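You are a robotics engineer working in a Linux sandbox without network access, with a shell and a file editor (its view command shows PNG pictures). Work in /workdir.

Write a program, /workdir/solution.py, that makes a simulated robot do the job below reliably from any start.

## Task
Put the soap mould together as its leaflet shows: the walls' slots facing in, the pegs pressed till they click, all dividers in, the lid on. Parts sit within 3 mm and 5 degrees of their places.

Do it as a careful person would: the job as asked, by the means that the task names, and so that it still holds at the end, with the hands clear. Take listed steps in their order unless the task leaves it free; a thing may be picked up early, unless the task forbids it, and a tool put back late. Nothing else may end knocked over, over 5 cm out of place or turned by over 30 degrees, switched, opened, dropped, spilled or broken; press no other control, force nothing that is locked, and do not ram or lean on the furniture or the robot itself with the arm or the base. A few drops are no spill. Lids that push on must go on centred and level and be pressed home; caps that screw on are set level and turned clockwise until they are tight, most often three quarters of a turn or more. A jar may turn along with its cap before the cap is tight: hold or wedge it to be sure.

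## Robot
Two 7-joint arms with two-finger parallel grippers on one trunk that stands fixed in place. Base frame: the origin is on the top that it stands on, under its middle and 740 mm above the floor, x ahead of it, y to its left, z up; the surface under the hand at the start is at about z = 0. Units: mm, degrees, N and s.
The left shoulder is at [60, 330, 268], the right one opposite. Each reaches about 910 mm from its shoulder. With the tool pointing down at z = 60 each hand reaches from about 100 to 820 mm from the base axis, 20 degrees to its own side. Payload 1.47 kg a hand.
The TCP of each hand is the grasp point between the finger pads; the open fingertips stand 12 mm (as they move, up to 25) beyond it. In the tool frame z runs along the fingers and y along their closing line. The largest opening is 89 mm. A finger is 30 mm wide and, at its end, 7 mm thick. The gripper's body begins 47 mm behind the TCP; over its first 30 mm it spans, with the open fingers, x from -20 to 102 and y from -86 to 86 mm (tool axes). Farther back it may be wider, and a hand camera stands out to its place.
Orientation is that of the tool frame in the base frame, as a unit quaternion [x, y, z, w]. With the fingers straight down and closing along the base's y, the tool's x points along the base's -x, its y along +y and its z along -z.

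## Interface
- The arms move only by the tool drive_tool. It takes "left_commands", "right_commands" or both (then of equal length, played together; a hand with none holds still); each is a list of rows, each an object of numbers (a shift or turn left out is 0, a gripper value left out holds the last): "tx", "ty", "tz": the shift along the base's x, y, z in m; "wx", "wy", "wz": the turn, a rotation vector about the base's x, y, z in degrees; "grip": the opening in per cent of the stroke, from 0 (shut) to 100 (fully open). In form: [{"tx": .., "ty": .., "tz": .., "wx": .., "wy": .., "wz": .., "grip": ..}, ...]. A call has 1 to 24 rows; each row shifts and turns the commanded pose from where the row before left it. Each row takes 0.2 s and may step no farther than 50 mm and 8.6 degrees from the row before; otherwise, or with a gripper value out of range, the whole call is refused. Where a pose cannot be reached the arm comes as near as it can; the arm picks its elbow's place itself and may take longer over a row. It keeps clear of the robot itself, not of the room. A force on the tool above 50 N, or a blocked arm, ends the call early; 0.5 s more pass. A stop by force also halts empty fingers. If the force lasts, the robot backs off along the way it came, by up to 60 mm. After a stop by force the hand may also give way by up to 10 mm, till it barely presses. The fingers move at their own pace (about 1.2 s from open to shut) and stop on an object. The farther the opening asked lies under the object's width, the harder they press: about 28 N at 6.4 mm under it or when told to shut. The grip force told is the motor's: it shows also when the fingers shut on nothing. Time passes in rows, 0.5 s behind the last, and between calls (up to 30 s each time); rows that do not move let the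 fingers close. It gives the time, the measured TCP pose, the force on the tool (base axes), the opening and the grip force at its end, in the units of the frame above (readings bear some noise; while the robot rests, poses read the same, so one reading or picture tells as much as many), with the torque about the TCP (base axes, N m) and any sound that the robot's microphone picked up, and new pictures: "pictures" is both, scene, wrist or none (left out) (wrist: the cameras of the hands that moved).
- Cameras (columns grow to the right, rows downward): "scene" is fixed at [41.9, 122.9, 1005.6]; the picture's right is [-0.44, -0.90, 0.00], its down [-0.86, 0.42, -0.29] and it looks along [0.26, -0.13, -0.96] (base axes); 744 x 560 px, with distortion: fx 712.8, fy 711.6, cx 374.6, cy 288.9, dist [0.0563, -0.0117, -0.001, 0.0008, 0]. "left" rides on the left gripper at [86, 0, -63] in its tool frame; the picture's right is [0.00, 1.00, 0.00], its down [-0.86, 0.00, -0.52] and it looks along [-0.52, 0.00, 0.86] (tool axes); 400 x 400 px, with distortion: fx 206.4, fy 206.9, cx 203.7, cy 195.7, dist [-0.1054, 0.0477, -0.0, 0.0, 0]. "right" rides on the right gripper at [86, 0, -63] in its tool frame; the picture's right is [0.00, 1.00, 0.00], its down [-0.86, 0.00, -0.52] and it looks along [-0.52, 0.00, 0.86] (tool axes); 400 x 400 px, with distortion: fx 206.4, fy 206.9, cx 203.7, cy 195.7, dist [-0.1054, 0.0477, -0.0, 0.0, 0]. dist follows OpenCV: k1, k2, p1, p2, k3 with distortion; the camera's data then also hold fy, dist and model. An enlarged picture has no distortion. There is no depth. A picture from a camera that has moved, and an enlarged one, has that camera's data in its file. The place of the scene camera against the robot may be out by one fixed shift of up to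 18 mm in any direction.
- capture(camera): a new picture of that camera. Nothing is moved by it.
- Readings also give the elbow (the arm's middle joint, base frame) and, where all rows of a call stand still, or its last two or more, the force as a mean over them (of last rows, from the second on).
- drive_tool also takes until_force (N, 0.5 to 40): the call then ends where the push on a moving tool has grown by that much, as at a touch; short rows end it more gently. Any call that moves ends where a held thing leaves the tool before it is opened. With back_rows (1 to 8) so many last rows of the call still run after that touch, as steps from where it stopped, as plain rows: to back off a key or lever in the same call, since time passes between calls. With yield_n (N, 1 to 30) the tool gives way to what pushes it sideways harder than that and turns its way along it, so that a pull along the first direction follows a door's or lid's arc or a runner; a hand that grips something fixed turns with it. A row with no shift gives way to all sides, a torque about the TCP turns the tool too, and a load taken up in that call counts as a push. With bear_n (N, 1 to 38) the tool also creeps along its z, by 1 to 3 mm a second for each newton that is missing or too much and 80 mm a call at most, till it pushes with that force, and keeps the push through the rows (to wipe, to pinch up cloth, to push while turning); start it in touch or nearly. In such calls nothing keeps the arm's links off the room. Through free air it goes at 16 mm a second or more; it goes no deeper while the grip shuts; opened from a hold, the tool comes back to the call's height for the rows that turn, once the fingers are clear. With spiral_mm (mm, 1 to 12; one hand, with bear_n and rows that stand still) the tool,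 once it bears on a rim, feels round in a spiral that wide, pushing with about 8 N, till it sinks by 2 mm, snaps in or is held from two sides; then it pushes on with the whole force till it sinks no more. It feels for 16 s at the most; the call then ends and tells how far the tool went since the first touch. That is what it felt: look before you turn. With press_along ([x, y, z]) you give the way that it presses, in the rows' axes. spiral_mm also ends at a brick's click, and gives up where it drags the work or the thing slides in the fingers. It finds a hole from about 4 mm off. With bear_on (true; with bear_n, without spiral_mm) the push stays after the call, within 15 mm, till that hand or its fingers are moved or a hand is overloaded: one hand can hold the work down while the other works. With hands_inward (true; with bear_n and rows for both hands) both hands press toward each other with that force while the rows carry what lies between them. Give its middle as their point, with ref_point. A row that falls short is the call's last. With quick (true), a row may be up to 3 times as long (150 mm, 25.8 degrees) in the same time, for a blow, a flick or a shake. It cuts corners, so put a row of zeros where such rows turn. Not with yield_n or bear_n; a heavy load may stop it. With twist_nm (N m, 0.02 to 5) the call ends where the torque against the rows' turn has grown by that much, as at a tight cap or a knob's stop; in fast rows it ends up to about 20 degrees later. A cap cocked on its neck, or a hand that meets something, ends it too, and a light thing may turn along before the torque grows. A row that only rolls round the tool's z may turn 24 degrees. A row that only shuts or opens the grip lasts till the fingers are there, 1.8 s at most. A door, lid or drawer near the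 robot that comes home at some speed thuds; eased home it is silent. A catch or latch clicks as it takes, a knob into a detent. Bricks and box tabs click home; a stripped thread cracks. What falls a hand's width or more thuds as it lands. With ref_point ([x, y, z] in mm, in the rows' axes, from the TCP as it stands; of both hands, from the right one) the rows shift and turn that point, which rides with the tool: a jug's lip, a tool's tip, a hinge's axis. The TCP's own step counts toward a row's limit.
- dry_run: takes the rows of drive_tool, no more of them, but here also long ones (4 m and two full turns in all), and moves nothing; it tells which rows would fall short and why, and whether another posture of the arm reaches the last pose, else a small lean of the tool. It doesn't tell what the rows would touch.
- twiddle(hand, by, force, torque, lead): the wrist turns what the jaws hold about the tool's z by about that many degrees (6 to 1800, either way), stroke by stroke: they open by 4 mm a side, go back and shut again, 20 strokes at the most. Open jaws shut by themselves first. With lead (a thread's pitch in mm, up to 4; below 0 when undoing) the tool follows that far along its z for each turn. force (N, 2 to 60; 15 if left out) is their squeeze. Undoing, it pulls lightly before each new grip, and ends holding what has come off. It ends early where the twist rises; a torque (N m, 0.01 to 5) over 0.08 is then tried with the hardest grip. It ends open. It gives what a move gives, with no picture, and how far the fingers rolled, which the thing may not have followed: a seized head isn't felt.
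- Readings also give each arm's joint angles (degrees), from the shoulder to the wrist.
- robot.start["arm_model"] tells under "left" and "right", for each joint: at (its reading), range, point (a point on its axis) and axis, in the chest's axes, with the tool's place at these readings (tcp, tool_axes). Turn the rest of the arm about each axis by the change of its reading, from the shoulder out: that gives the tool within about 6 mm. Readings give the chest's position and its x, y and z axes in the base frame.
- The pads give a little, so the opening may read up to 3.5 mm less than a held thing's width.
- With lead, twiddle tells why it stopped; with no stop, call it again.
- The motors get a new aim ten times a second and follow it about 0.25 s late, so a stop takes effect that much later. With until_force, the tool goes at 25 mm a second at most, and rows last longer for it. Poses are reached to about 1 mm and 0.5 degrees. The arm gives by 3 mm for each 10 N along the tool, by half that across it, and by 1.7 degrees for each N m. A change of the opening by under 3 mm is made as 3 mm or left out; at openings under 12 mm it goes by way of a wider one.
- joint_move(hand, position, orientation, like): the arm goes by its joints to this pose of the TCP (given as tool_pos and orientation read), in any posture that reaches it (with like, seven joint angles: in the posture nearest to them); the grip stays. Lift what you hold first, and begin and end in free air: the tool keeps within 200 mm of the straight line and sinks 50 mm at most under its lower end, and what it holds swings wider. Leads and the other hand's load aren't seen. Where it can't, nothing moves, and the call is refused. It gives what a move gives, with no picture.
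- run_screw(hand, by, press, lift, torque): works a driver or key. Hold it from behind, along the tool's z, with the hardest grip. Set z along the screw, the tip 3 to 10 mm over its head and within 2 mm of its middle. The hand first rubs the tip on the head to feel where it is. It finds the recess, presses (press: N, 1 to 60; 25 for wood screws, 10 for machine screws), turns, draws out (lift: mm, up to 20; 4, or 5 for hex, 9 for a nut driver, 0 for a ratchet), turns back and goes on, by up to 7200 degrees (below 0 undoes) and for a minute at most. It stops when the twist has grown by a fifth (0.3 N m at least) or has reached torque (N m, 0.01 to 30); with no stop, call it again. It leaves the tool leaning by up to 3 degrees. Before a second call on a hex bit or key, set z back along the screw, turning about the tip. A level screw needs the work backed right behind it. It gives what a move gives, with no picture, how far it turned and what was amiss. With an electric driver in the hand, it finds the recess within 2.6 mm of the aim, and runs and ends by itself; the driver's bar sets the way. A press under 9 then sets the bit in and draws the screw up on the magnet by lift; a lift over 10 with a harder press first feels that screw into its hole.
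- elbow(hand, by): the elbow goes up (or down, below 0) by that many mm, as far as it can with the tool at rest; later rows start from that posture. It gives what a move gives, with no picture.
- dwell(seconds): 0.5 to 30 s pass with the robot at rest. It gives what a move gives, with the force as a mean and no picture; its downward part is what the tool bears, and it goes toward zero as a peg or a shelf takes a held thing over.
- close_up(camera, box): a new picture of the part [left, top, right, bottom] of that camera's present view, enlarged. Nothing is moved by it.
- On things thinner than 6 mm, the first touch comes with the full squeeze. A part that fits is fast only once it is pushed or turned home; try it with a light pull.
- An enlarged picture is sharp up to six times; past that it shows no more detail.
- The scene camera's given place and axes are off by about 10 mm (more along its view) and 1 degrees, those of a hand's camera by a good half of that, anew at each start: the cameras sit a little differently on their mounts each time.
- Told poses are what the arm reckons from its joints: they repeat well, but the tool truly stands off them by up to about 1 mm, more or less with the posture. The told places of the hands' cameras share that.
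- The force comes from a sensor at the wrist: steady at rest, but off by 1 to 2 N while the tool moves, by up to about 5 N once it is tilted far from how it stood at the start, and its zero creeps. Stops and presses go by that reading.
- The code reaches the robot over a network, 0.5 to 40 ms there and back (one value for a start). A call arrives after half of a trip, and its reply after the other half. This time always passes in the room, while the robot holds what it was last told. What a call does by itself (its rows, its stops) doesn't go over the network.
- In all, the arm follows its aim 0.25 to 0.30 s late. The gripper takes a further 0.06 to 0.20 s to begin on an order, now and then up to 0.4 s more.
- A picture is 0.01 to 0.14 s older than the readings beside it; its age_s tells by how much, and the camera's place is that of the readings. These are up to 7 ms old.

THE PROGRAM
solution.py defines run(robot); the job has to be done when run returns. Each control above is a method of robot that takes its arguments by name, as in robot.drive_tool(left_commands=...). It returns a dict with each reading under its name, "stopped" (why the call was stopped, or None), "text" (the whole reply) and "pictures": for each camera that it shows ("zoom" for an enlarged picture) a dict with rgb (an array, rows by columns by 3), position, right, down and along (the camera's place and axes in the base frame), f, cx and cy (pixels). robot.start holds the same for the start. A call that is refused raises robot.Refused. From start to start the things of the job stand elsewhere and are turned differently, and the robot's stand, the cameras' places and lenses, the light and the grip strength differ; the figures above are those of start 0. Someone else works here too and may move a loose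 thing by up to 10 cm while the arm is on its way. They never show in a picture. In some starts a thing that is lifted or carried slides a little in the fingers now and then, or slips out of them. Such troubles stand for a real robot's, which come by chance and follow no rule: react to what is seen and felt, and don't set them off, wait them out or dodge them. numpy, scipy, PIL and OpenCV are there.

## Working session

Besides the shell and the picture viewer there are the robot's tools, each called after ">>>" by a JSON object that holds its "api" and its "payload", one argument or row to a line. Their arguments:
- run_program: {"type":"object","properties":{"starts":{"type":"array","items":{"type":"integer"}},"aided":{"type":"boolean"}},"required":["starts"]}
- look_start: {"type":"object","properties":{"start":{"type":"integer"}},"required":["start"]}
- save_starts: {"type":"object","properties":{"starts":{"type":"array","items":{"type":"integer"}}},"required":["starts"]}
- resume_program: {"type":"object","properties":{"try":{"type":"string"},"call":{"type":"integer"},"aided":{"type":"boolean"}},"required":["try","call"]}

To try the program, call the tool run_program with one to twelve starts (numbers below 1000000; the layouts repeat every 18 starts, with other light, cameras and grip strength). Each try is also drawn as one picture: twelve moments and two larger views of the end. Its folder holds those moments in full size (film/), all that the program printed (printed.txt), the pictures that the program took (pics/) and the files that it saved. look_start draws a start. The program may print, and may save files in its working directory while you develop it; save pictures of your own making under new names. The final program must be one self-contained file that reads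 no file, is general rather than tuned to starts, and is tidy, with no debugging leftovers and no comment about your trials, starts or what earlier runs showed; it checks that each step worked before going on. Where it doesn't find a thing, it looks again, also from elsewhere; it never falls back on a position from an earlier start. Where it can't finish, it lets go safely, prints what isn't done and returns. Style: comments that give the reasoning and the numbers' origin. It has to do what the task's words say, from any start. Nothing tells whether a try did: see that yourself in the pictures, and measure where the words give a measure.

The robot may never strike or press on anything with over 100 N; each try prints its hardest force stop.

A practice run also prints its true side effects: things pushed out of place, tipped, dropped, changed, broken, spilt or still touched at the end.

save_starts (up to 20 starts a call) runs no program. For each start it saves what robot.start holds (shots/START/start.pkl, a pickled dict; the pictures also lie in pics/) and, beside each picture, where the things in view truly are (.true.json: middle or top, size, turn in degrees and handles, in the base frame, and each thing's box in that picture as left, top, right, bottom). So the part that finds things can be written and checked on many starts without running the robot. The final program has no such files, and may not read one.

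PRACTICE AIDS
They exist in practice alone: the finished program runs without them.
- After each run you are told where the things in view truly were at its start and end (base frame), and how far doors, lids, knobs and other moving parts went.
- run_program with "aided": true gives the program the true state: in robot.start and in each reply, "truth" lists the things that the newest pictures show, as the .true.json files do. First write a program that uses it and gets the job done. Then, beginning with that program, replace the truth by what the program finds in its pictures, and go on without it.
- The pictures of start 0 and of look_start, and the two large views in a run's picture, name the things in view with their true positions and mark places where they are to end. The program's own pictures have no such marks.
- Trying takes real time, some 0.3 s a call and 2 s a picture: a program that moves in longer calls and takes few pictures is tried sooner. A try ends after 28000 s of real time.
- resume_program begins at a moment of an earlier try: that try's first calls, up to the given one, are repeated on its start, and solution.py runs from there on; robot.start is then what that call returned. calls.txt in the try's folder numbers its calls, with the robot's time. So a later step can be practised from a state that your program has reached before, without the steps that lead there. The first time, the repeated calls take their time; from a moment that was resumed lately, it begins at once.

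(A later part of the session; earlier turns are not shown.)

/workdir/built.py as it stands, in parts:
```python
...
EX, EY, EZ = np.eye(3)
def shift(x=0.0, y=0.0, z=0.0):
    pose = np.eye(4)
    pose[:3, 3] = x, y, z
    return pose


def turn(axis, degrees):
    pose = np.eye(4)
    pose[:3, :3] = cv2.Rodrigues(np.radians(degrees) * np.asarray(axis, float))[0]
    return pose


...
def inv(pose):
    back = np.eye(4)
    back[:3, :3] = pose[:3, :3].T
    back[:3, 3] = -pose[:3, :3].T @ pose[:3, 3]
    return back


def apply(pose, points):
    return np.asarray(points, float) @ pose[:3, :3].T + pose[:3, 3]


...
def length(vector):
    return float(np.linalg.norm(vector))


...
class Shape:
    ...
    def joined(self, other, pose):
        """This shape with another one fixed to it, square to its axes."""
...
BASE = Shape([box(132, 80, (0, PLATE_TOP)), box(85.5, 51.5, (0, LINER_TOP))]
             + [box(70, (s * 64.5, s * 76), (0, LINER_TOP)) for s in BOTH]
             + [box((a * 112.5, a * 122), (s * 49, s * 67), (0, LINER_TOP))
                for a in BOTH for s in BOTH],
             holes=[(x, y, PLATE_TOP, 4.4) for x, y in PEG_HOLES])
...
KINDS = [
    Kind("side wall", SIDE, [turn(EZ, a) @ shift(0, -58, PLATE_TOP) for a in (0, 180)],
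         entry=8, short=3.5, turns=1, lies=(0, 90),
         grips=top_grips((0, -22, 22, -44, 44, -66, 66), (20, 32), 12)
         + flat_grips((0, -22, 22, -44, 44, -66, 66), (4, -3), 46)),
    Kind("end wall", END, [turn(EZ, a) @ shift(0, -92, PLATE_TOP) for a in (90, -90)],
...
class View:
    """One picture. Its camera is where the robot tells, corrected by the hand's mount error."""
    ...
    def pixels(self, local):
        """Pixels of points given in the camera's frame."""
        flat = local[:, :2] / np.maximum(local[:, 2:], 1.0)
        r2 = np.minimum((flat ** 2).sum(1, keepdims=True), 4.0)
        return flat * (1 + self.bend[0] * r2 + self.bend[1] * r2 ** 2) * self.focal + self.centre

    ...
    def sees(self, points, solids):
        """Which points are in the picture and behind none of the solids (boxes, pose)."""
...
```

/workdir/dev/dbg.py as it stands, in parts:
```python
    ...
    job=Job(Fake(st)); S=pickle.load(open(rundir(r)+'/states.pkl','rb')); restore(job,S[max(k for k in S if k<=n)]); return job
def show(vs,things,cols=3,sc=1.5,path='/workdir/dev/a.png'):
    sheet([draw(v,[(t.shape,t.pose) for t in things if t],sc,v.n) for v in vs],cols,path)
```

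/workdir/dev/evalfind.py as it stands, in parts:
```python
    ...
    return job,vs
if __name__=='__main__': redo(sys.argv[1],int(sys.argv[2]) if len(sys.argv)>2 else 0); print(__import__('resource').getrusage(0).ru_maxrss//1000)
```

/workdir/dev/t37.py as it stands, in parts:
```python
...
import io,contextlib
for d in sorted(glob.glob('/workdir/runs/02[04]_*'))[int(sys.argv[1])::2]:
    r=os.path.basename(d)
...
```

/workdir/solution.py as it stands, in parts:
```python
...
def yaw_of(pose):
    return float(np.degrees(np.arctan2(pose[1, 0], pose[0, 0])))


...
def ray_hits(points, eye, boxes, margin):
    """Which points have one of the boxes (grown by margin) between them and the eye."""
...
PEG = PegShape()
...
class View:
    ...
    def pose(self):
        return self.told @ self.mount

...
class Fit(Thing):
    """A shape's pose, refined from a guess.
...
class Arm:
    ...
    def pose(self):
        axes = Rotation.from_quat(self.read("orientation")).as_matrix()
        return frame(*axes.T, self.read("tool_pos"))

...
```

```bash
cd /workdir && cat runs/025_start103/pics/801_zoom.json; echo; cat > dev/endcheck.py <<'EOF'
"""Independent check of peg heights from a try's last pictures: python dev/endcheck.py RUN..."""
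import sys,glob,json,os,cv2,numpy as np
sys.path.insert(0,'/workdir')
from built import *
def load(d,last):
    fs=sorted(glob.glob(d+'/pics/*_zoom.png'),key=lambda f:int(os.path.basename(f).split('_')[0]))[-last:]
    out=[]
    for f in fs:
        j=json.load(open(f[:-4]+'.json')); j['rgb']=cv2.imread(f)[...,::-1].copy(); v=View(j,np.eye(4)); v.n=os.path.basename(f); out.append(v)
    return out
tiles=[]
for arg in sys.argv[1:]:
    d,x,y,a=arg.split(','); base=shift(float(x),float(y))@turn(EZ,float(a))
    vs=load('/workdir/runs/'+d,170); row=[]
    whole=BASE
    for k in KINDS[:2]:
        for s in k.seats: whole=whole.joined(k.shape,s)
    for seat in KINDS[2].seats:
        best=None
        for v in vs:
            pts=apply(base@seat,[(0,0,z) for z in range(23,50,2)])
            seen=v.sees(pts,[(whole.boxes,base)])
            px=v.pixels(apply(inv(v.pose),pts))
            if not seen.any(): continue
            c=px[seen].mean(0).astype(int); r=int(32*v.focal[0]/apply(inv(v.pose),pts)[:,2].mean())
            crop=cv2.getRectSubPix(v.rgb,(2*r,2*r),tuple(map(float,c))).astype(int)
            red=((crop[...,0]>2.0*crop[...,1])&(crop[...,0]>70)).mean()
            inside=min(c.min(),(v.size-c).min(),r)/r
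            sc=min(red,0.12)*inside*seen.mean()*(5+length(px[0]-px[-1])/r*32)
            if not best or sc>best[0]: best=(sc,crop,v.n)
        t=cv2.resize(best[1].astype(np.uint8),(220,220))[...,::-1].copy(); cv2.putText(t,d[9:]+' '+best[2][:-9],(3,14),0,0.45,(0,255,255),1); row.append(t)
    tiles.append(np.hstack(row))
cv2.imwrite('/workdir/dev/a.png',np.vstack(tiles))
EOF
python dev/endcheck.py 025_start100,288,149,151 025_start102,291,28,-178 025_start103,308,37,-165 025_start104,271,42,2 025_start107,300,60,-94
```

```text
{"position": [389.2, 57.3, 227.1], "right": [0.2487, -0.9686, -0.0017], "down": [-0.8326, -0.2146, 0.5106], "along": [-0.4949, -0.1257, -0.8599], "f": 503.5, "cx": 33.9, "cy": 167.9, "age_s": 0.087}
```

View /workdir/dev/a.png

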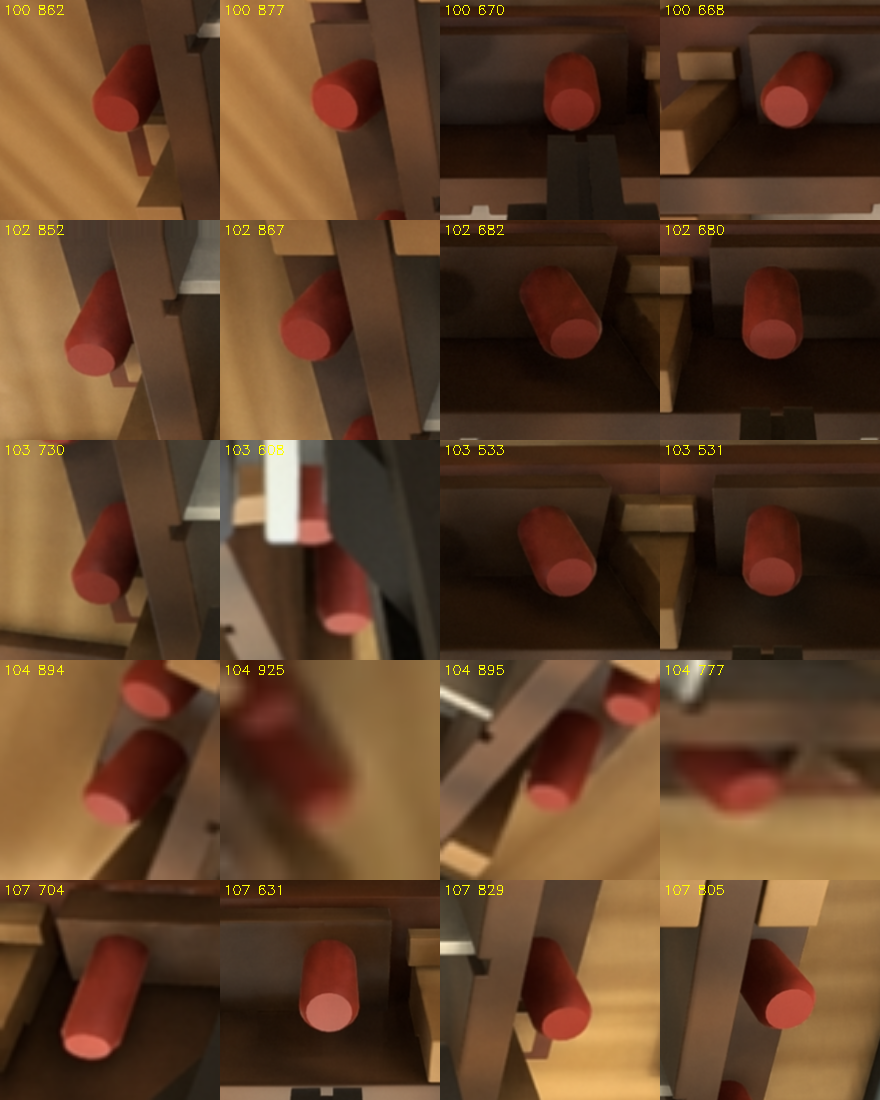

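```bash
cd /workdir && for s in 101 111; do echo "== $s"; cat runs/025_start$s/printed.txt | cut -c1-200 | tail -5; python - <<EOF
import glob,json,os,numpy as np
fs=sorted(glob.glob('runs/025_start$s/pics/*_zoom.json'),key=lambda f:int(os.path.basename(f).split('_')[0]))
last=None;out=[]
for f in fs:
    p=json.load(open(f))['position']
    if p!=last: out.append(os.path.basename(f).split('_')[0]+':'+','.join(str(int(v)) for v in p))
    last=p
print(' '.join(o for o in out if int(o.split(',')[-1])>420))
EOF
done
```

```text
== 101
long divider: it is not to be seen
004:299,60,480 035:480,499,439 036:480,499,439 044:229,169,439 054:480,-499,440 058:480,-499,440 062:229,-170,440 593:249,560,440 597:249,560,440 601:249,560,440 604:430,110,440 605:430,110,440 610:430,110,440 617:249,-560,441 618:249,-560,441 625:429,-109,440
== 111
peg: it does not sit in its place
004:299,60,480 005:300,60,480 009:300,60,480 035:480,500,440 044:230,170,439 054:480,-499,440 055:480,-499,440 056:480,-499,440 057:480,-499,441 058:480,-499,441 059:480,-499,441 060:480,-499,441 062:230,-169,440 567:250,560,440 568:250,560,440 572:250,560,440 575:430,109,439 576:430,109,439 577:430,109,439 580:430,110,439 581:430,110,440 583:430,110,440 584:430,110,440 588:250,-559,441 589:250,-560,441 597:250,-560,441 599:429,-110,441 601:429,-110,441 605:429,-110,441 608:429,-110,441
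```

>>> {"api": "run_program", "payload": {
  "starts": [112,113,114,115,116,117,130,131,132,133,134,135]
}}

```text
start 112: the program ran to its end; ended at 736 s after 802 calls; force stops 0; side effects: none; picture: runs/026_start112/film.png
truly, at the start (base frame, mm): soap mould base middle [319.0, 13.0, 12.0], turned 2.0 degrees; pale side wall middle [246.0, 260.0, 32.0], turned -85.0 degrees; pale side wall middle [296.0, 264.0, 32.0], turned -85.0 degrees; long divider middle [344.0, 268.0, 25.0], turned -85.0 degrees; short divider middle [386.0, 271.0, 25.0], turned -85.0 degrees; short divider middle [428.0, 274.0, 25.0], turned -85.0 degrees; short divider middle [469.0, 278.0, 25.0], turned -85.0 degrees; dark end wall middle [288.0, -291.0, 32.0], turned 172.0 degrees; dark end wall middle [337.0, -167.0, 29.0], turned 65.0 degrees; mould lid middle [513.0, -388.0, 25.0], turned 38.0 degrees; red locking peg middle [210.0, -446.0, 8.0], turned -107.0 degrees; red locking peg middle [269.0, -409.0, 38.0], turned -91.0 degrees; red locking peg middle [306.0, -459.0, 8.0], turned -96.0 degrees; red locking peg middle [267.0, -347.0, 17.0], turned -8.0 degrees; soap mould leaflet middle [627.0, -25.0, 133.0], turned -92.0 degrees; divider rack middle [356.0, 269.0, 10.0], turned -85.0 degrees
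truly, at the end (base frame, mm): soap mould base middle [319.0, 13.0, 12.0], turned 2.0 degrees; pale side wall middle [317.0, 71.0, 39.0], turned -178.0 degrees; pale side wall middle [322.0, -45.0, 39.0], turned 2.0 degrees; long divider middle [320.0, 12.0, 40.0], turned 2.0 degrees; short divider middle [275.0, 11.0, 40.0], turned -88.0 degrees; short divider middle [320.0, 12.0, 40.0], turned -88.0 degrees; short divider middle [364.0, 14.0, 40.0], turned -88.0 degrees; dark end wall middle [212.0, 8.0, 39.0], turned -87.0 degrees; dark end wall middle [427.0, 17.0, 39.0], turned 93.0 degrees; mould lid middle [320.0, 13.0, 73.0], turned 3.0 degrees; red locking peg middle [205.0, -18.0, 29.0], turned 84.0 degrees; red locking peg middle [433.0, 44.0, 29.0], turned -65.0 degrees; red locking peg middle [203.0, 34.0, 29.0], turned 170.0 degrees; red locking peg middle [435.0, -8.0, 29.0], turned -65.0 degrees; mould parts board middle [355.0, -322.0, 18.0], turned -91.0 degrees

start 113: the program ran to its end; ended at 856 s after 914 calls; force stops 0; side effects: none; picture: runs/026_start113/film.png
truly, at the start (base frame, mm): soap mould base middle [316.0, -6.0, 12.0], turned 25.0 degrees; pale side wall middle [250.0, 271.0, 32.0], turned -72.0 degrees; pale side wall middle [309.0, 324.0, 32.0], turned -72.0 degrees; long divider middle [343.0, 301.0, 25.0], turned -72.0 degrees; short divider middle [383.0, 314.0, 25.0], turned -72.0 degrees; short divider middle [423.0, 327.0, 25.0], turned -72.0 degrees; short divider middle [463.0, 340.0, 25.0], turned -72.0 degrees; dark end wall middle [258.0, -250.0, 32.0], turned -90.0 degrees; dark end wall middle [329.0, -236.0, 32.0], turned -90.0 degrees; mould lid middle [513.0, -387.0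, 26.0], turned -119.0 degrees; red locking peg middle [174.0, -396.0, 8.0], turned -153.0 degrees; red locking peg middle [294.0, -410.0, 8.0], turned -103.0 degrees; red locking peg middle [318.0, -342.0, 17.0], turned -146.0 degrees; red locking peg middle [341.0, -425.0, 8.0], turned -121.0 degrees; mould parts board middle [375.0, -280.0, 18.0], turned -90.0 degrees; soap mould leaflet middle [630.0, 0.0, 133.0], turned -90.0 degrees
truly, at the end (base frame, mm): soap mould base middle [316.0, -6.0, 12.0], turned 25.0 degrees; pale side wall middle [292.0, 46.0, 39.0], turned -155.0 degrees; pale side wall middle [341.0, -59.0, 39.0], turned 25.0 degrees; long divider middle [317.0, -7.0, 40.0], turned -155.0 degrees; short divider middle [357.0, 11.0, 40.0], turned -65.0 degrees; short divider middle [277.0, -25.0, 40.0], turned -65.0 degrees; short divider middle [317.0, -7.0, 40.0], turned 115.0 degrees; dark end wall middle [414.0, 38.0, 39.0], turned 115.0 degrees; dark end wall middle [219.0, -51.0, 39.0], turned -65.0 degrees; mould lid middle [317.0, -6.0, 73.0], turned -155.0 degrees; red locking peg middle [201.0, -31.0, 29.0], turned -83.0 degrees; red locking peg middle [223.0, -78.0, 29.0], turned 80.0 degrees; divider rack middle [355.0, 305.0, 10.0], turned -72.0 degrees; mould parts board middle [375.0, -280.0, 18.0], turned -90.0 degrees
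long divider: the left hand did not get through: stopped in row 3 (left hand): the held thing left the tool; the commanded pose is now the measured one
short divider: the left hand did not get through: stopped in row 3 (left hand): the held thing left the tool; the commanded pose is now the measured one

start 114: the program ran to its end; ended at 751 s after 817 calls; force stops 0; side effects: none; picture: runs/026_start114/film.png
truly, at the start (base frame, mm): soap mould base middle [310.0, -24.0, 12.0], turned 19.0 degrees; pale side wall middle [240.0, 334.0, 32.0], turned -102.0 degrees; pale side wall middle [289.0, 324.0, 32.0], turned -102.0 degrees; long divider middle [336.0, 314.0, 25.0], turned -102.0 degrees; short divider middle [377.0, 306.0, 25.0], turned -102.0 degrees; short divider middle [418.0, 297.0, 25.0], turned -102.0 degrees; short divider middle [459.0, 289.0, 25.0], turned -102.0 degrees; dark end wall middle [258.0, -250.0, 32.0], turned -90.0 degrees; dark end wall middle [342.0, -246.0, 32.0], turned 83.0 degrees; mould lid middle [518.0, -334.0, 26.0], turned -101.0 degrees; red locking peg middle [201.0, -244.0, 8.0], turned 148.0 degrees; red locking peg middle [291.0, -368.0, 38.0], turned -90.0 degrees; red locking peg middle [332.0, -368.0, 38.0], turned -90.0 degrees; red locking peg middle [391.0, -439.0, 8.0], turned 67.0 degrees; soap mould leaflet middle [638.0, 47.0, 133.0], turned -90.0 degrees; divider rack middle [347.0, 312.0, 10.0], turned -102.0 degrees
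truly, at the end (base frame, mm): soap mould base middle [310.0, -24.0, 12.0], turned 19.0 degrees; pale side wall middle [330.0, -79.0, 39.0], turned 19.0 degrees; pale side wall middle [292.0, 32.0, 39.0], turned -161.0 degrees; long divider middle [311.0, -23.0, 40.0], turned 19.0 degrees; short divider middle [269.0, -38.0, 40.0], turned 109.0 degrees; short divider middle [353.0, -8.0, 40.0], turned -71.0 degrees; short divider middle [311.0, -23.0, 40.0], turned -71.0 degrees; dark end wall middle [209.0, -59.0, 39.0], turned -71.0 degrees; dark end wall middle [412.0, 12.0, 39.0], turned 109.0 degrees; mould lid middle [311.0, -23.0, 73.0], turned -161.0 degrees; red locking peg middle [428.0, -11.0, 29.0], turned -80.0 degrees; red locking peg middle [210.0, -86.0, 29.0], turned 126.0 degrees; red locking peg middle [411.0, 38.0, 29.0], turned -63.0 degrees; red locking peg middle [193.0, -37.0, 29.0], turned -147.0 degrees; divider rack middle [347.0, 312.0, 10.0], turned -102.0 degrees; mould parts board middle [375.0, -280.0, 18.0], turned -90.0 degrees
short divider: the left hand did not get through: stopped in row 4 (left hand): the held thing left the tool; the commanded pose is now the measured one

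start 115: the program ran to its end; ended at 861 s after 888 calls; force stops 0; side effects: none; picture: runs/026_start115/film.png
truly, at the start (base frame, mm): soap mould base middle [360.0, 34.0, 12.0], turned 21.0 degrees; pale side wall middle [232.0, 357.0, 32.0], turned -103.0 degrees; pale side wall middle [281.0, 346.0, 32.0], turned -103.0 degrees; long divider middle [328.0, 335.0, 25.0], turned -103.0 degrees; short divider middle [368.0, 326.0, 25.0], turned -103.0 degrees; short divider middle [409.0, 317.0, 25.0], turned -103.0 degrees; short divider middle [450.0, 307.0, 25.0], turned -103.0 degrees; dark end wall middle [258.0, -200.0, 32.0], turned -90.0 degrees; dark end wall middle [330.0, -200.0, 32.0], turned -90.0 degrees; mould lid middle [457.0, -230.0, 26.0], turned -90.0 degrees; red locking peg middle [195.0, -348.0, 8.0], turned -37.0 degrees; red locking peg middle [291.0, -318.0, 38.0], turned -90.0 degrees; red locking peg middle [385.0, -376.0, 8.0], turned -115.0 degrees; red locking peg middle [278.0, -367.0, 8.0], turned -85.0 degrees; soap mould leaflet middle [630.0, 50.0, 133.0], turned -90.0 degrees; divider rack middle [339.0, 333.0, 10.0], turned -103.0 degrees
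truly, at the end (base frame, mm): soap mould base middle [359.0, 35.0, 12.0], turned 21.0 degrees; pale side wall middle [380.0, -20.0, 39.0], turned 21.0 degrees; pale side wall middle [339.0, 89.0, 39.0], turned -159.0 degrees; long divider middle [360.0, 34.0, 40.0], turned 21.0 degrees; short divider middle [318.0, 19.0, 40.0], turned -69.0 degrees; short divider middle [360.0, 35.0, 40.0], turned -69.0 degrees; short divider middle [401.0, 50.0, 40.0], turned -69.0 degrees; dark end wall middle [259.0, -4.0, 39.0], turned -69.0 degrees; dark end wall middle [460.0, 73.0, 39.0], turned 111.0 degrees; mould lid middle [360.0, 35.0, 73.0], turned -159.0 degrees; red locking peg middle [243.0, 17.0, 29.0], turned 48.0 degrees; red locking peg middle [262.0, -31.0, 29.0], turned 141.0 degrees; red locking peg middle [457.0, 101.0, 29.0], turned 156.0 degrees; red locking peg middle [476.0, 52.0, 29.0], turned 174.0 degrees; divider rack middle [339.0, 333.0, 10.0], turned -103.0 degrees
side wall: it is not to be seen
peg: it is not where it was

start 116: the program ran to its end; ended at 759 s after 822 calls; force stops 0; side effects: none; picture: runs/026_start116/film.png
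truly, at the start (base frame, mm): soap mould base middle [289.0, 153.0, 12.0], turned 155.0 degrees; pale side wall middle [263.0, 437.0, 32.0], turned -93.0 degrees; pale side wall middle [316.0, 505.0, 32.0], turned -93.0 degrees; long divider middle [360.0, 432.0, 25.0], turned -93.0 degrees; short divider middle [402.0, 430.0, 25.0], turned -93.0 degrees; short divider middle [444.0, 428.0, 25.0], turned -93.0 degrees; short divider middle [486.0, 426.0, 25.0], turned -93.0 degrees; dark end wall middle [258.0, -100.0, 32.0], turned -90.0 degrees; dark end wall middle [330.0, -100.0, 32.0], turned -90.0 degrees; mould lid middle [457.0, -130.0, 26.0], turned -90.0 degrees; red locking peg middle [164.0, -247.0, 8.0], turned -46.0 degrees; red locking peg middle [261.0, -272.0, 8.0], turned -103.0 degrees; red locking peg middle [332.0, -218.0, 38.0], turned -90.0 degrees; red locking peg middle [376.0, -254.0, 8.0], turned 10.0 degrees; divider rack middle [372.0, 432.0, 10.0], turned -93.0 degrees; soap mould leaflet middle [630.0, 150.0, 133.0], turned -90.0 degrees
truly, at the end (base frame, mm): soap mould base middle [289.0, 153.0, 12.0], turned 155.0 degrees; pale side wall middle [266.0, 100.0, 39.0], turned -25.0 degrees; pale side wall middle [314.0, 206.0, 39.0], turned 155.0 degrees; long divider middle [290.0, 153.0, 40.0], turned 155.0 degrees; short divider middle [249.0, 171.0, 40.0], turned 65.0 degrees; short divider middle [330.0, 134.0, 40.0], turned 66.0 degrees; short divider middle [289.0, 153.0, 40.0], turned 65.0 degrees; dark end wall middle [192.0, 198.0, 39.0], turned -115.0 degrees; dark end wall middle [387.0, 108.0, 39.0], turned 65.0 degrees; mould lid middle [290.0, 153.0, 73.0], turned 155.0 degrees; red locking peg middle [174.0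, 178.0, 29.0], turned -135.0 degrees; red locking peg middle [383.0, 82.0, 29.0], turned 113.0 degrees; red locking peg middle [405.0, 129.0, 29.0], turned -108.0 degrees; red locking peg middle [196.0, 225.0, 29.0], turned -127.0 degrees; divider rack middle [372.0, 432.0, 10.0], turned -93.0 degrees

start 117: the program ran to its end; ended at 839 s after 886 calls; force stops 0; side effects: none; picture: runs/026_start117/film.png
truly, at the start (base frame, mm): soap mould base middle [332.0, 11.0, 12.0], turned 161.0 degrees; pale side wall middle [238.0, 283.0, 32.0], turned -71.0 degrees; pale side wall middle [286.0, 300.0, 32.0], turned -71.0 degrees; long divider middle [331.0, 316.0, 25.0], turned -71.0 degrees; short divider middle [370.0, 330.0, 25.0], turned -71.0 degrees; short divider middle [410.0, 344.0, 25.0], turned -71.0 degrees; short divider middle [450.0, 358.0, 25.0], turned -71.0 degrees; dark end wall middle [251.0, -253.0, 32.0], turned -91.0 degrees; dark end wall middle [323.0, -254.0, 32.0], turned -91.0 degrees; mould lid middle [499.0, -352.0, 26.0], turned 123.0 degrees; red locking peg middle [165.0, -379.0, 8.0], turned 45.0 degrees; red locking peg middle [272.0, -417.0, 8.0], turned -56.0 degrees; red locking peg middle [314.0, -454.0, 8.0], turned -95.0 degrees; red locking peg middle [462.0, -197.0, 17.0], turned -78.0 degrees; mould parts board middle [367.0, -285.0, 18.0], turned -91.0 degrees; soap mould leaflet middle [630.0, 0.0, 133.0], turned -90.0 degrees
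truly, at the end (base frame, mm): soap mould base middle [332.0, 12.0, 12.0], turned 161.0 degrees; pale side wall middle [351.0, 66.0, 39.0], turned 161.0 degrees; pale side wall middle [313.0, -44.0, 39.0], turned -19.0 degrees; long divider middle [332.0, 11.0, 40.0], turned -19.0 degrees; short divider middle [374.0, -4.0, 40.0], turned -109.0 degrees; short divider middle [332.0, 11.0, 40.0], turned -109.0 degrees; short divider middle [290.0, 26.0, 40.0], turned -109.0 degrees; dark end wall middle [434.0, -24.0, 39.0], turned 71.0 degrees; dark end wall middle [230.0, 46.0, 39.0], turned -109.0 degrees; mould lid middle [333.0, 12.0, 73.0], turned 161.0 degrees; red locking peg middle [215.0, 24.0, 29.0], turned -172.0 degrees; red locking peg middle [231.0, 74.0, 29.0], turned 119.0 degrees; red locking peg middle [449.0, -1.0, 29.0], turned -133.0 degrees; divider rack middle [342.0, 320.0, 10.0], turned -71.0 degrees; mould parts board middle [368.0, -285.0, 18.0], turned -91.0 degrees
end wall: the right hand did not get through: stopped in row 4 (right hand): the held thing left the tool; the commanded pose is now the measured one

start 130: the program ran to its end; ended at 744 s after 790 calls; force stops 0; side effects: none; picture: runs/026_start130/film.png
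truly, at the start (base frame, mm): soap mould base middle [319.0, 13.0, 12.0], turned 2.0 degrees; pale side wall middle [246.0, 260.0, 32.0], turned -85.0 degrees; pale side wall middle [296.0, 264.0, 32.0], turned -85.0 degrees; long divider middle [344.0, 268.0, 25.0], turned -85.0 degrees; short divider middle [386.0, 271.0, 25.0], turned -85.0 degrees; short divider middle [428.0, 274.0, 25.0], turned -85.0 degrees; short divider middle [469.0, 278.0, 25.0], turned -85.0 degrees; dark end wall middle [288.0, -291.0, 32.0], turned 172.0 degrees; dark end wall middle [337.0, -167.0, 29.0], turned 65.0 degrees; mould lid middle [513.0, -388.0, 25.0], turned 38.0 degrees; red locking peg middle [210.0, -446.0, 8.0], turned -107.0 degrees; red locking peg middle [269.0, -409.0, 38.0], turned -91.0 degrees; red locking peg middle [306.0, -459.0, 8.0], turned -96.0 degrees; red locking peg middle [267.0, -347.0, 17.0], turned -8.0 degrees; soap mould leaflet middle [627.0, -25.0, 133.0], turned -92.0 degrees; mould parts board middle [355.0, -322.0, 18.0], turned -91.0 degrees
truly, at the end (base frame, mm): soap mould base middle [318.0, 14.0, 12.0], turned 2.0 degrees; pale side wall middle [316.0, 72.0, 39.0], turned -178.0 degrees; pale side wall middle [319.0, -44.0, 39.0], turned 2.0 degrees; long divider middle [318.0, 14.0, 40.0], turned 2.0 degrees; short divider middle [362.0, 15.0, 40.0], turned -88.0 degrees; short divider middle [318.0, 14.0, 40.0], turned -88.0 degrees; short divider middle [274.0, 13.0, 40.0], turned -88.0 degrees; dark end wall middle [211.0, 11.0, 39.0], turned -88.0 degrees; dark end wall middle [425.0, 17.0, 39.0], turned 92.0 degrees; mould lid middle [318.0, 14.0, 73.0], turned 2.0 degrees; red locking peg middle [204.0, -15.0,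 29.0], turned 84.0 degrees; red locking peg middle [432.0, 44.0, 29.0], turned -52.0 degrees; red locking peg middle [202.0, 37.0, 29.0], turned 169.0 degrees; red locking peg middle [434.0, -8.0, 29.0], turned -68.0 degrees; mould parts board middle [355.0, -322.0, 18.0], turned -91.0 degrees

start 131: the program ran to its end; ended at 837 s after 843 calls; force stops 0; side effects: none; picture: runs/026_start131/film.png
truly, at the start (base frame, mm): soap mould base middle [316.0, -6.0, 12.0], turned 25.0 degrees; pale side wall middle [250.0, 271.0, 32.0], turned -72.0 degrees; pale side wall middle [309.0, 324.0, 32.0], turned -72.0 degrees; long divider middle [343.0, 301.0, 25.0], turned -72.0 degrees; short divider middle [383.0, 314.0, 25.0], turned -72.0 degrees; short divider middle [423.0, 327.0, 25.0], turned -72.0 degrees; short divider middle [463.0, 340.0, 25.0], turned -72.0 degrees; dark end wall middle [258.0, -250.0, 32.0], turned -90.0 degrees; dark end wall middle [329.0, -236.0, 32.0], turned -90.0 degrees; mould lid middle [513.0, -387.0, 26.0], turned -119.0 degrees; red locking peg middle [174.0, -396.0, 8.0], turned -153.0 degrees; red locking peg middle [294.0, -410.0, 8.0], turned -103.0 degrees; red locking peg middle [318.0, -342.0, 17.0], turned -146.0 degrees; red locking peg middle [341.0, -425.0, 8.0], turned -121.0 degrees; divider rack middle [355.0, 305.0, 10.0], turned -72.0 degrees; soap mould leaflet middle [630.0, 0.0, 133.0], turned -90.0 degrees
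truly, at the end (base frame, mm): soap mould base middle [315.0, -6.0, 12.0], turned 26.0 degrees; pale side wall middle [290.0, 46.0, 39.0], turned -155.0 degrees; pale side wall middle [340.0, -59.0, 39.0], turned 26.0 degrees; long divider middle [315.0, -7.0, 40.0], turned 26.0 degrees; short divider middle [275.0, -25.0, 40.0], turned -65.0 degrees; short divider middle [315.0, -7.0, 40.0], turned -64.0 degrees; short divider middle [355.0, 13.0, 40.0], turned 116.0 degrees; dark end wall middle [412.0, 40.0, 39.0], turned 115.0 degrees; dark end wall middle [218.0, -53.0, 39.0], turned -64.0 degrees; mould lid middle [315.0, -7.0, 73.0], turned -155.0 degrees; red locking peg middle [200.0, -32.0, 29.0], turned 80.0 degrees; red locking peg middle [223.0, -79.0, 29.0], turned -71.0 degrees; divider rack middle [355.0, 305.0, 10.0], turned -72.0 degrees; mould parts board middle [375.0, -280.0, 18.0], turned -90.0 degrees

start 132: the program ran to its end; ended at 792 s after 837 calls; force stops 0; side effects: none; picture: runs/026_start132/film.png
truly, at the start (base frame, mm): soap mould base middle [310.0, -24.0, 12.0], turned 19.0 degrees; pale side wall middle [240.0, 334.0, 32.0], turned -102.0 degrees; pale side wall middle [289.0, 324.0, 32.0], turned -102.0 degrees; long divider middle [336.0, 314.0, 25.0], turned -102.0 degrees; short divider middle [377.0, 306.0, 25.0], turned -102.0 degrees; short divider middle [418.0, 297.0, 25.0], turned -102.0 degrees; short divider middle [459.0, 289.0, 25.0], turned -102.0 degrees; dark end wall middle [258.0, -250.0, 32.0], turned -90.0 degrees; dark end wall middle [342.0, -246.0, 32.0], turned 83.0 degrees; mould lid middle [518.0, -334.0, 26.0], turned -101.0 degrees; red locking peg middle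 [291.0, -368.0, 38.0], turned -90.0 degrees; red locking peg middle [332.0, -368.0, 38.0], turned -90.0 degrees; red locking peg middle [391.0, -439.0, 8.0], turned 67.0 degrees; mould parts board middle [375.0, -280.0, 18.0], turned -90.0 degrees; soap mould leaflet middle [638.0, 47.0, 133.0], turned -90.0 degrees; divider rack middle [347.0, 312.0, 10.0], turned -102.0 degrees
truly, at the end (base frame, mm): soap mould base middle [310.0, -23.0, 12.0], turned 19.0 degrees; pale side wall middle [329.0, -78.0, 39.0], turned 19.0 degrees; pale side wall middle [291.0, 32.0, 39.0], turned -161.0 degrees; long divider middle [310.0, -23.0, 40.0], turned -161.0 degrees; short divider middle [310.0, -23.0, 40.0], turned -71.0 degrees; short divider middle [269.0, -38.0, 40.0], turned 109.0 degrees; short divider middle [352.0, -9.0, 40.0], turned -71.0 degrees; dark end wall middle [208.0, -58.0, 39.0], turned -71.0 degrees; dark end wall middle [412.0, 11.0, 39.0], turned 109.0 degrees; mould lid middle [310.0, -23.0, 73.0], turned -161.0 degrees; red locking peg middle [210.0, -84.0, 29.0], turned 139.0 degrees; red locking peg middle [411.0, 39.0, 29.0], turned -64.0 degrees; red locking peg middle [427.0, -10.0, 29.0], turned -83.0 degrees; divider rack middle [346.0, 312.0, 10.0], turned -102.0 degrees; mould parts board middle [375.0, -280.0, 18.0], turned -90.0 degrees
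peg: it is not where it was

start 133: the program ran to its end; ended at 756 s after 782 calls; force stops 0; side effects: none; picture: runs/026_start133/film.png
truly, at the start (base frame, mm): soap mould base middle [360.0, 34.0, 12.0], turned 21.0 degrees; pale side wall middle [232.0, 357.0, 32.0], turned -103.0 degrees; pale side wall middle [281.0, 346.0, 32.0], turned -103.0 degrees; long divider middle [328.0, 335.0, 25.0], turned -103.0 degrees; short divider middle [368.0, 326.0, 25.0], turned -103.0 degrees; short divider middle [409.0, 317.0, 25.0], turned -103.0 degrees; short divider middle [450.0, 307.0, 25.0], turned -103.0 degrees; dark end wall middle [258.0, -200.0, 32.0], turned -90.0 degrees; dark end wall middle [330.0, -200.0, 32.0], turned -90.0 degrees; mould lid middle [457.0, -230.0, 26.0], turned -90.0 degrees; red locking peg middle [195.0, -348.0, 8.0], turned -37.0 degrees; red locking peg middle [291.0, -318.0, 38.0], turned -90.0 degrees; red locking peg middle [385.0, -376.0, 8.0], turned -115.0 degrees; red locking peg middle [278.0, -367.0, 8.0], turned -85.0 degrees; soap mould leaflet middle [630.0, 50.0, 133.0], turned -90.0 degrees; divider rack middle [339.0, 333.0, 10.0], turned -103.0 degrees
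truly, at the end (base frame, mm): soap mould base middle [360.0, 34.0, 12.0], turned 21.0 degrees; pale side wall middle [382.0, -20.0, 39.0], turned 21.0 degrees; pale side wall middle [339.0, 88.0, 39.0], turned -159.0 degrees; long divider middle [361.0, 34.0, 40.0], turned -159.0 degrees; short divider middle [319.0, 18.0, 40.0], turned 112.0 degrees; short divider middle [402.0, 50.0, 40.0], turned 112.0 degrees; short divider middle [361.0, 33.0, 40.0], turned 112.0 degrees; dark end wall middle [461.0, 73.0, 39.0], turned 111.0 degrees; dark end wall middle [260.0, -6.0, 39.0], turned -68.0 degrees; mould lid middle [361.0, 34.0, 73.0], turned 22.0 degrees; red locking peg middle [243.0, 16.0, 29.0], turned 108.0 degrees; red locking peg middle [262.0, -32.0, 29.0], turned 127.0 degrees; red locking peg middle [457.0, 100.0, 29.0], turned 156.0 degrees; red locking peg middle [476.0, 52.0, 29.0], turned -171.0 degrees; divider rack middle [339.0, 333.0, 10.0], turned -103.0 degrees

start 134: the program ran to its end; ended at 829 s after 875 calls; force stops 0; side effects: none; picture: runs/026_start134/film.png
truly, at the start (base frame, mm): soap mould base middle [289.0, 153.0, 12.0], turned 155.0 degrees; pale side wall middle [262.0, 437.0, 32.0], turned -93.0 degrees; pale side wall middle [316.0, 505.0, 32.0], turned -93.0 degrees; long divider middle [360.0, 432.0, 25.0], turned -93.0 degrees; short divider middle [402.0, 430.0, 25.0], turned -93.0 degrees; short divider middle [444.0, 428.0, 25.0], turned -93.0 degrees; short divider middle [486.0, 426.0, 25.0], turned -93.0 degrees; dark end wall middle [259.0, -100.0, 32.0], turned -90.0 degrees; dark end wall middle [331.0, -100.0, 32.0], turned -90.0 degrees; mould lid middle [457.0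, -130.0, 26.0], turned -90.0 degrees; red locking peg middle [164.0, -247.0, 8.0], turned -46.0 degrees; red locking peg middle [261.0, -272.0, 8.0], turned -103.0 degrees; red locking peg middle [332.0, -218.0, 38.0], turned -90.0 degrees; red locking peg middle [376.0, -254.0, 8.0], turned 10.0 degrees; soap mould leaflet middle [630.0, 150.0, 133.0], turned -90.0 degrees; divider rack middle [372.0, 432.0, 10.0], turned -93.0 degrees
truly, at the end (base frame, mm): soap mould base middle [289.0, 155.0, 12.0], turned 156.0 degrees; pale side wall middle [265.0, 102.0, 39.0], turned -24.0 degrees; pale side wall middle [312.0, 208.0, 39.0], turned 156.0 degrees; long divider middle [288.0, 154.0, 40.0], turned 156.0 degrees; short divider middle [288.0, 154.0, 40.0], turned 66.0 degrees; short divider middle [248.0, 173.0, 40.0], turned 66.0 degrees; short divider middle [328.0, 136.0, 40.0], turned -114.0 degrees; dark end wall middle [191.0, 199.0, 39.0], turned -114.0 degrees; dark end wall middle [386.0, 110.0, 39.0], turned 66.0 degrees; mould lid middle [289.0, 154.0, 73.0], turned 156.0 degrees; red locking peg middle [174.0, 178.0, 29.0], turned -133.0 degrees; red locking peg middle [383.0, 84.0, 29.0], turned 111.0 degrees; red locking peg middle [405.0, 131.0, 29.0], turned -139.0 degrees; red locking peg middle [195.0, 225.0, 29.0], turned 140.0 degrees; divider rack middle [372.0, 432.0, 10.0], turned -93.0 degrees
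peg: it is not where it was

start 135: the program ran to its end; ended at 744 s after 802 calls; force stops 0; side effects: none; picture: runs/026_start135/film.png
truly, at the start (base frame, mm): soap mould base middle [332.0, 11.0, 12.0], turned 161.0 degrees; pale side wall middle [238.0, 283.0, 32.0], turned -71.0 degrees; pale side wall middle [286.0, 300.0, 32.0], turned -71.0 degrees; long divider middle [331.0, 316.0, 25.0], turned -71.0 degrees; short divider middle [370.0, 330.0, 25.0], turned -71.0 degrees; short divider middle [410.0, 344.0, 25.0], turned -71.0 degrees; short divider middle [450.0, 358.0, 25.0], turned -71.0 degrees; dark end wall middle [251.0, -253.0, 32.0], turned -91.0 degrees; dark end wall middle [323.0, -254.0, 32.0], turned -91.0 degrees; mould lid middle [499.0, -352.0, 26.0], turned 123.0 degrees; red locking peg middle [165.0, -379.0, 8.0], turned 45.0 degrees; red locking peg middle [272.0, -417.0, 8.0], turned -56.0 degrees; red locking peg middle [314.0, -454.0, 8.0], turned -95.0 degrees; red locking peg middle [462.0, -197.0, 17.0], turned -78.0 degrees; mould parts board middle [367.0, -285.0, 18.0], turned -91.0 degrees; soap mould leaflet middle [630.0, 0.0, 133.0], turned -90.0 degrees
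truly, at the end (base frame, mm): soap mould base middle [332.0, 11.0, 12.0], turned 161.0 degrees; pale side wall middle [351.0, 65.0, 39.0], turned 161.0 degrees; pale side wall middle [314.0, -45.0, 39.0], turned -19.0 degrees; long divider middle [332.0, 10.0, 40.0], turned -19.0 degrees; short divider middle [291.0, 25.0, 40.0], turned -109.0 degrees; short divider middle [333.0, 10.0, 40.0], turned -109.0 degrees; short divider middle [374.0, -4.0, 40.0], turned -109.0 degrees; dark end wall middle [434.0, -25.0, 39.0], turned 71.0 degrees; dark end wall middle [231.0, 45.0, 39.0], turned -109.0 degrees; mould lid middle [334.0, 10.0, 73.0], turned 161.0 degrees; red locking peg middle [215.0, 24.0, 29.0], turned 52.0 degrees; red locking peg middle [232.0, 73.0, 29.0], turned 119.0 degrees; red locking peg middle [432.0, -51.0, 29.0], turned -128.0 degrees; divider rack middle [342.0, 320.0, 10.0], turned -71.0 degrees; mould parts board middle [367.0, -285.0, 18.0], turned -91.0 degrees
```

```bash
cd /workdir
cat > dev/measure.py <<'EOF'
import sys,numpy as np
sys.path.insert(0,'/workdir')
from solution import *
# base | side | long | short | end | lid | pegs   (x,y,turn), copied from the runs' end truth
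T='''100 288,149,151|260,98,-29 317,200,151|288,149,151|250,170,61 288,149,61 327,127,61|194,201,-119 382,97,61|288,150,-29|402,116 376,70 175,183
101 324,-14,-94|382,-18,86 266,-9,-94|324,-13,86|327,30,176 324,-14,-4 322,-57,-4|332,93,176 317,-121,-4|324,-13,-94|341,-131 306,103 358,99 290,-127
102 291,28,-178|288,86,-178 293,-30,2|291,28,2|291,28,-87 335,30,-87 247,26,-87|399,32,92 183,24,-88|292,28,3|177,-2 175,50
103 308,37,-165|294,93,-165 323,-20,15|308,36,15|265,25,105 308,36,105 351,47,105|204,10,-75|308,37,15|203,-17
104 271,42,2|274,-17,2 269,99,-178|272,41,-178|316,43,92 227,39,-88 272,41,92|379,45,92 164,37,-88|272,41,-178|155,63 385,72 157,11
105 369,-36,11|359,22,-169 381,-93,11|370,-36,11|370,-36,-79 327,-44,-79 413,-28,-79|476,-16,101 264,-56,-79|370,-37,-170|251,-31 487,-40 478,11 261,-83
106 302,55,-157|325,1,23 280,109,-157|302,56,23|262,38,-67 343,73,113 302,55,113|203,13,-67 401,98,113|303,55,23|418,77 207,-15 186,33 397,124
107 300,60,-94|243,64,-94 359,56,86|301,60,-94|298,15,-4 304,104,176 301,59,-4|309,167,176 293,-47,-4|301,61,86|335,173 283,177
108 334,4,161|353,59,161 315,-51,-19|334,4,-19|293,18,71 334,4,-109 376,-11,-109|436,-32,71 233,39,-109|335,4,-19|434,-59 451,-10 217,17 234,66
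109 350,124,176|347,66,-4 354,182,176|351,124,-4|306,127,-94 351,124,86 395,121,86|458,117,86 243,131,-94|351,124,176|234,106 237,158 467,142 463,91
110 277,57,157|300,110,157 255,2,-23|278,56,-23|237,74,-113 277,56,-113 318,38,67|376,14,67 178,98,-113|279,56,157|182,125 393,36 161,77 373,-12
111 321,111,170|312,53,-10 331,168,171|321,110,-10|365,102,80 321,110,80 278,117,81|427,93,80 215,128,-99|322,111,171|212,156 430,66 203,104 438,117
112 319,13,2|317,71,-178 322,-45,2|320,12,2|275,11,-88 320,12,-88 364,14,-88|212,8,-87 427,17,93|320,13,3|205,-18 433,44 203,34 435,-8
113 316,-6,25|292,46,-155 341,-59,25|317,-7,-155|357,11,-65 277,-25,-65 317,-7,115|414,38,115 219,-51,-65|317,-6,-155|201,-31 223,-78
114 310,-24,19|330,-79,19 292,32,-161|311,-23,19|269,-38,109 353,-8,-71 311,-23,-71|209,-59,-71 412,12,109|311,-23,-161|428,-11 210,-86 411,38 193,-37
115 359,35,21|380,-20,21 339,89,-159|360,34,21|318,19,-69 360,35,-69 401,50,-69|259,-4,-69 460,73,111|360,35,-159|243,17 262,-31 457,101 476,52
116 289,153,155|266,100,-25 314,206,155|290,153,155|249,171,65 330,134,66 289,153,65|192,198,-115 387,108,65|290,153,155|174,178 383,82 405,129 196,225
117 332,12,161|351,66,161 313,-44,-19|332,11,-19|374,-4,-109 332,11,-109 290,26,-109|434,-24,71 230,46,-109|333,12,161|215,24 231,74 449,-1
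130 318,14,2|316,72,-178 319,-44,2|318,14,2|362,15,-88 318,14,-88 274,13,-88|211,11,-88 425,17,92|318,14,2|204,-15 432,44 202,37 434,-8
131 315,-6,26|290,46,-155 340,-59,26|315,-7,26|275,-25,-65 315,-7,-64 355,13,116|412,40,115 218,-53,-64|315,-7,-155|200,-32 223,-79
132 310,-23,19|329,-78,19 291,32,-161|310,-23,-161|310,-23,-71 269,-38,109 352,-9,-71|208,-58,-71 412,11,109|310,-23,-161|210,-84 411,39 427,-10
133 360,34,21|382,-20,21 339,88,-159|361,34,-159|319,18,112 402,50,112 361,33,112|461,73,111 260,-6,-68|361,34,22|243,16 262,-32 457,100 476,52
134 289,155,156|265,102,-24 312,208,156|288,154,156|288,154,66 248,173,66 328,136,-114|191,199,-114 386,110,66|289,154,156|174,178 383,84 405,131 195,225
135 332,11,161|351,65,161 314,-45,-19|332,10,-19|291,25,-109 333,10,-109 374,-4,-109|434,-25,71 231,45,-109|334,10,161|215,24 232,73 432,-51'''
order=[KINDS[i] for i in (0,3,4,1,5,2)]
RUNS={}; W=[0,0]
for line in T.split('\n'):
    s,rest=line.split(' ',1); g=[[list(map(float,p.split(','))) for p in grp.split()] for grp in rest.split('|')]
    base=shift(*g[0][0][:2])@turn(EZ,g[0][0][2]); hidden=[]
    for k,items in zip(order,g[1:]):
        left=set(range(len(k.seats)))
        for it in items:
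            d,n=min((length((base@st)[:2,3]-it[:2]),n) for n,st in enumerate(k.seats)); left.remove(n)
            per=360/k.turns; a=abs((it[2]-yaw_of(base@k.seats[n])+per/2)%per-per/2) if len(it)>2 else 0
            W=[max(W[0],d),max(W[1],a)]
        hidden+=[(k,n) for n in left]
    RUNS[s]=(base,hidden)
if __name__=='__main__':
    print('worst listed offset %.1f mm, %.1f deg (truth is rounded to 1 mm / 1 deg)'%tuple(W))
    import glob,json,os,cv2,itertools
    walls=BASE
    for k in KINDS[:2]:
        for st in k.seats: walls=walls.joined(k.shape,st)
    tiles=[]
    for s,(base,hidden) in RUNS.items():
        if not hidden: continue
        d=glob.glob(f'/workdir/runs/02[56]_start{s}')[0]
        fs=sorted(glob.glob(d+'/pics/*_zoom.json'),key=lambda f:int(os.path.basename(f).split('_')[0]))[-330:]
        js=[dict(json.load(open(f)),file=f) for f in fs]; res={h:[] for h in hidden}
        for pos,grp in itertools.groupby(js[::-1],key=lambda j:j['position']):
            grp=list(grp); eye=apply(inv(base),pos)
            want=[(k,n) for k,n in hidden if len(res[k,n])<4 and np.hypot(*eye[:2])<260 and eye[2]<260
                  and (k.shape is not PEG or not ray_hits(apply(k.seats[n],[(0,0,32)]),eye,walls.boxes,0).any())]
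            if not want: continue
            vs=[View(dict(j,rgb=cv2.imread(j['file'][:-5]+'.png')[...,::-1].copy()),np.eye(4)) for j in grp]
            m=Fit(walls,base,vs,[],(8,8,8,1,1,1.5)); m=Fit(walls,m.pose,vs,[],(3,3,4,0.7,0.7,1))
            if m.support<0.55: continue
            for k,n in want:
                f=Fit(k.shape,m.pose@k.seats[n],vs,[m.solid] if k.shape is PEG else [],(0.3,0.3,6,0.2,0.2,0.2))
                if f.support>0.55 and f.amount>12: res[k,n].append(((inv(m.pose@k.seats[n])@f.pose)[2,3],f,vs))
        for (k,n),r in res.items():
            print(s,k.name,n,'height over seat:',[round(x[0],1) for x in r],flush=True)
            if r and k.shape is PEG:
                _,f,vs=max(r,key=lambda x:x[1].evidence)
                v=min(vs,key=lambda v:np.abs(v.pixels(apply(inv(v.pose),[f.middle]))[0]-v.size/2).max())
                loc=apply(inv(v.pose)@f.pose,[(0,0,35)]); c=v.pixels(loc)[0]; rr=int(28*v.focal[0]/loc[0,2])
                t=cv2.resize(cv2.getRectSubPix(v.rgb,(2*rr,2*rr),tuple(map(float,c))),(200,200))[...,::-1].copy()
                cv2.putText(t,f'{s} #{n}',(3,14),0,0.5,(0,255,255),1); tiles.append(t)
    tiles+=[0*tiles[0]]*(-len(tiles)%6)
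    cv2.imwrite('/workdir/dev/hidden_pegs.png',np.vstack([np.hstack(tiles[i:i+6]) for i in range(0,len(tiles),6)]))
EOF
timeout 560 python dev/measure.py; cmp solution.py runs/026_start135/solution.py && cmp solution.py runs/025_start100/solution.py && echo same-file
```

```text
same-fileTraceback (most recent call last):
  File "/workdir/dev/measure.py", line 38, in <module>
    per=360/k.turns; a=abs((it[2]-yaw_of(base@k.seats[n])+per/2)%per-per/2) if len(it)>2 else 0
            ^^^^^^^
AttributeError: 'Kind' object has no attribute 'turns'. Did you mean: 'twins'?
```

View /workdir/dev/hidden_pegs.png

```text
The path /workdir/dev/hidden_pegs.png does not exist. Please provide a valid path.
```

```bash
cd /workdir && sed -i 's/360\/k.turns/360\/len(k.twins)/; s/round(x\[0\],1)/round(float(x[0]),1)/' dev/measure.py && timeout 560 python dev/measure.py
```

```text
worst listed offset 16.9 mm, 1.0 deg (truth is rounded to 1 mm / 1 deg)
100 peg 2 height over seat: [-0.6, -0.8]
102 peg 0 height over seat: [-0.5, -0.4, -0.4, -0.2]
102 peg 1 height over seat: [-0.5, -0.5, -0.5, 0.6]
103 end wall 1 height over seat: [0.1, -0.0, 0.1, -0.1]
103 peg 0 height over seat: [-0.3, -1.0, -1.7, -0.0]
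103 peg 1 height over seat: [-0.1, 0.4, -0.7, 0.8]
103 peg 2 height over seat: [-0.4, -1.2, -0.6]
104 peg 2 height over seat: [0.5, 0.3, 0.6, 1.6]
107 peg 2 height over seat: [0.1, 0.1, 1.0, 2.5]
107 peg 3 height over seat: [0.2, 0.3, 0.5, -0.2]
113 peg 2 height over seat: [0.6, 0.2, 0.4, -0.2]
113 peg 3 height over seat: [-0.2, 1.3, 2.0, 0.7]
117 peg 1 height over seat: [-0.0, -0.0, -0.3, 0.4]
131 peg 2 height over seat: [0.6, 0.3, 0.6, 0.1]
131 peg 3 height over seat: [-0.1, 0.7, 0.5, 0.4]
132 peg 1 height over seat: [0.0, 0.5]
135 peg 0 height over seat: [-0.1, 0.0, 0.9, 0.8]
```

```bash
cd /workdir && sed -i 's/length((base@st)\[:2,3\]-it\[:2\])/length(apply(base@st,k.shape.middle)[:2]-it[:2])/' dev/measure.py && cd dev && python -c "
import measure; print(measure.W)"; cd ..; cmp solution.py runs/026_start135/solution.py && echo same-file; grep -n "print(" solution.py; grep -n -i "trial\b\|earlier run\|start [0-9]" solution.py | head
```

```text
[2.23606797749979, 1.0]
same-file
1989:            print(f"{what}: {setback}")
2006:                print("Not done, still to go in:", ", ".join(
155:            trial = np.stack(np.meshgrid(*grid), -1).reshape(-1, 3)
157:            solid = sum(box_distance(trial + i * u + j * v, self.boxes) < 0
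159:            points.append(trial[solid % 2 == 1])
```

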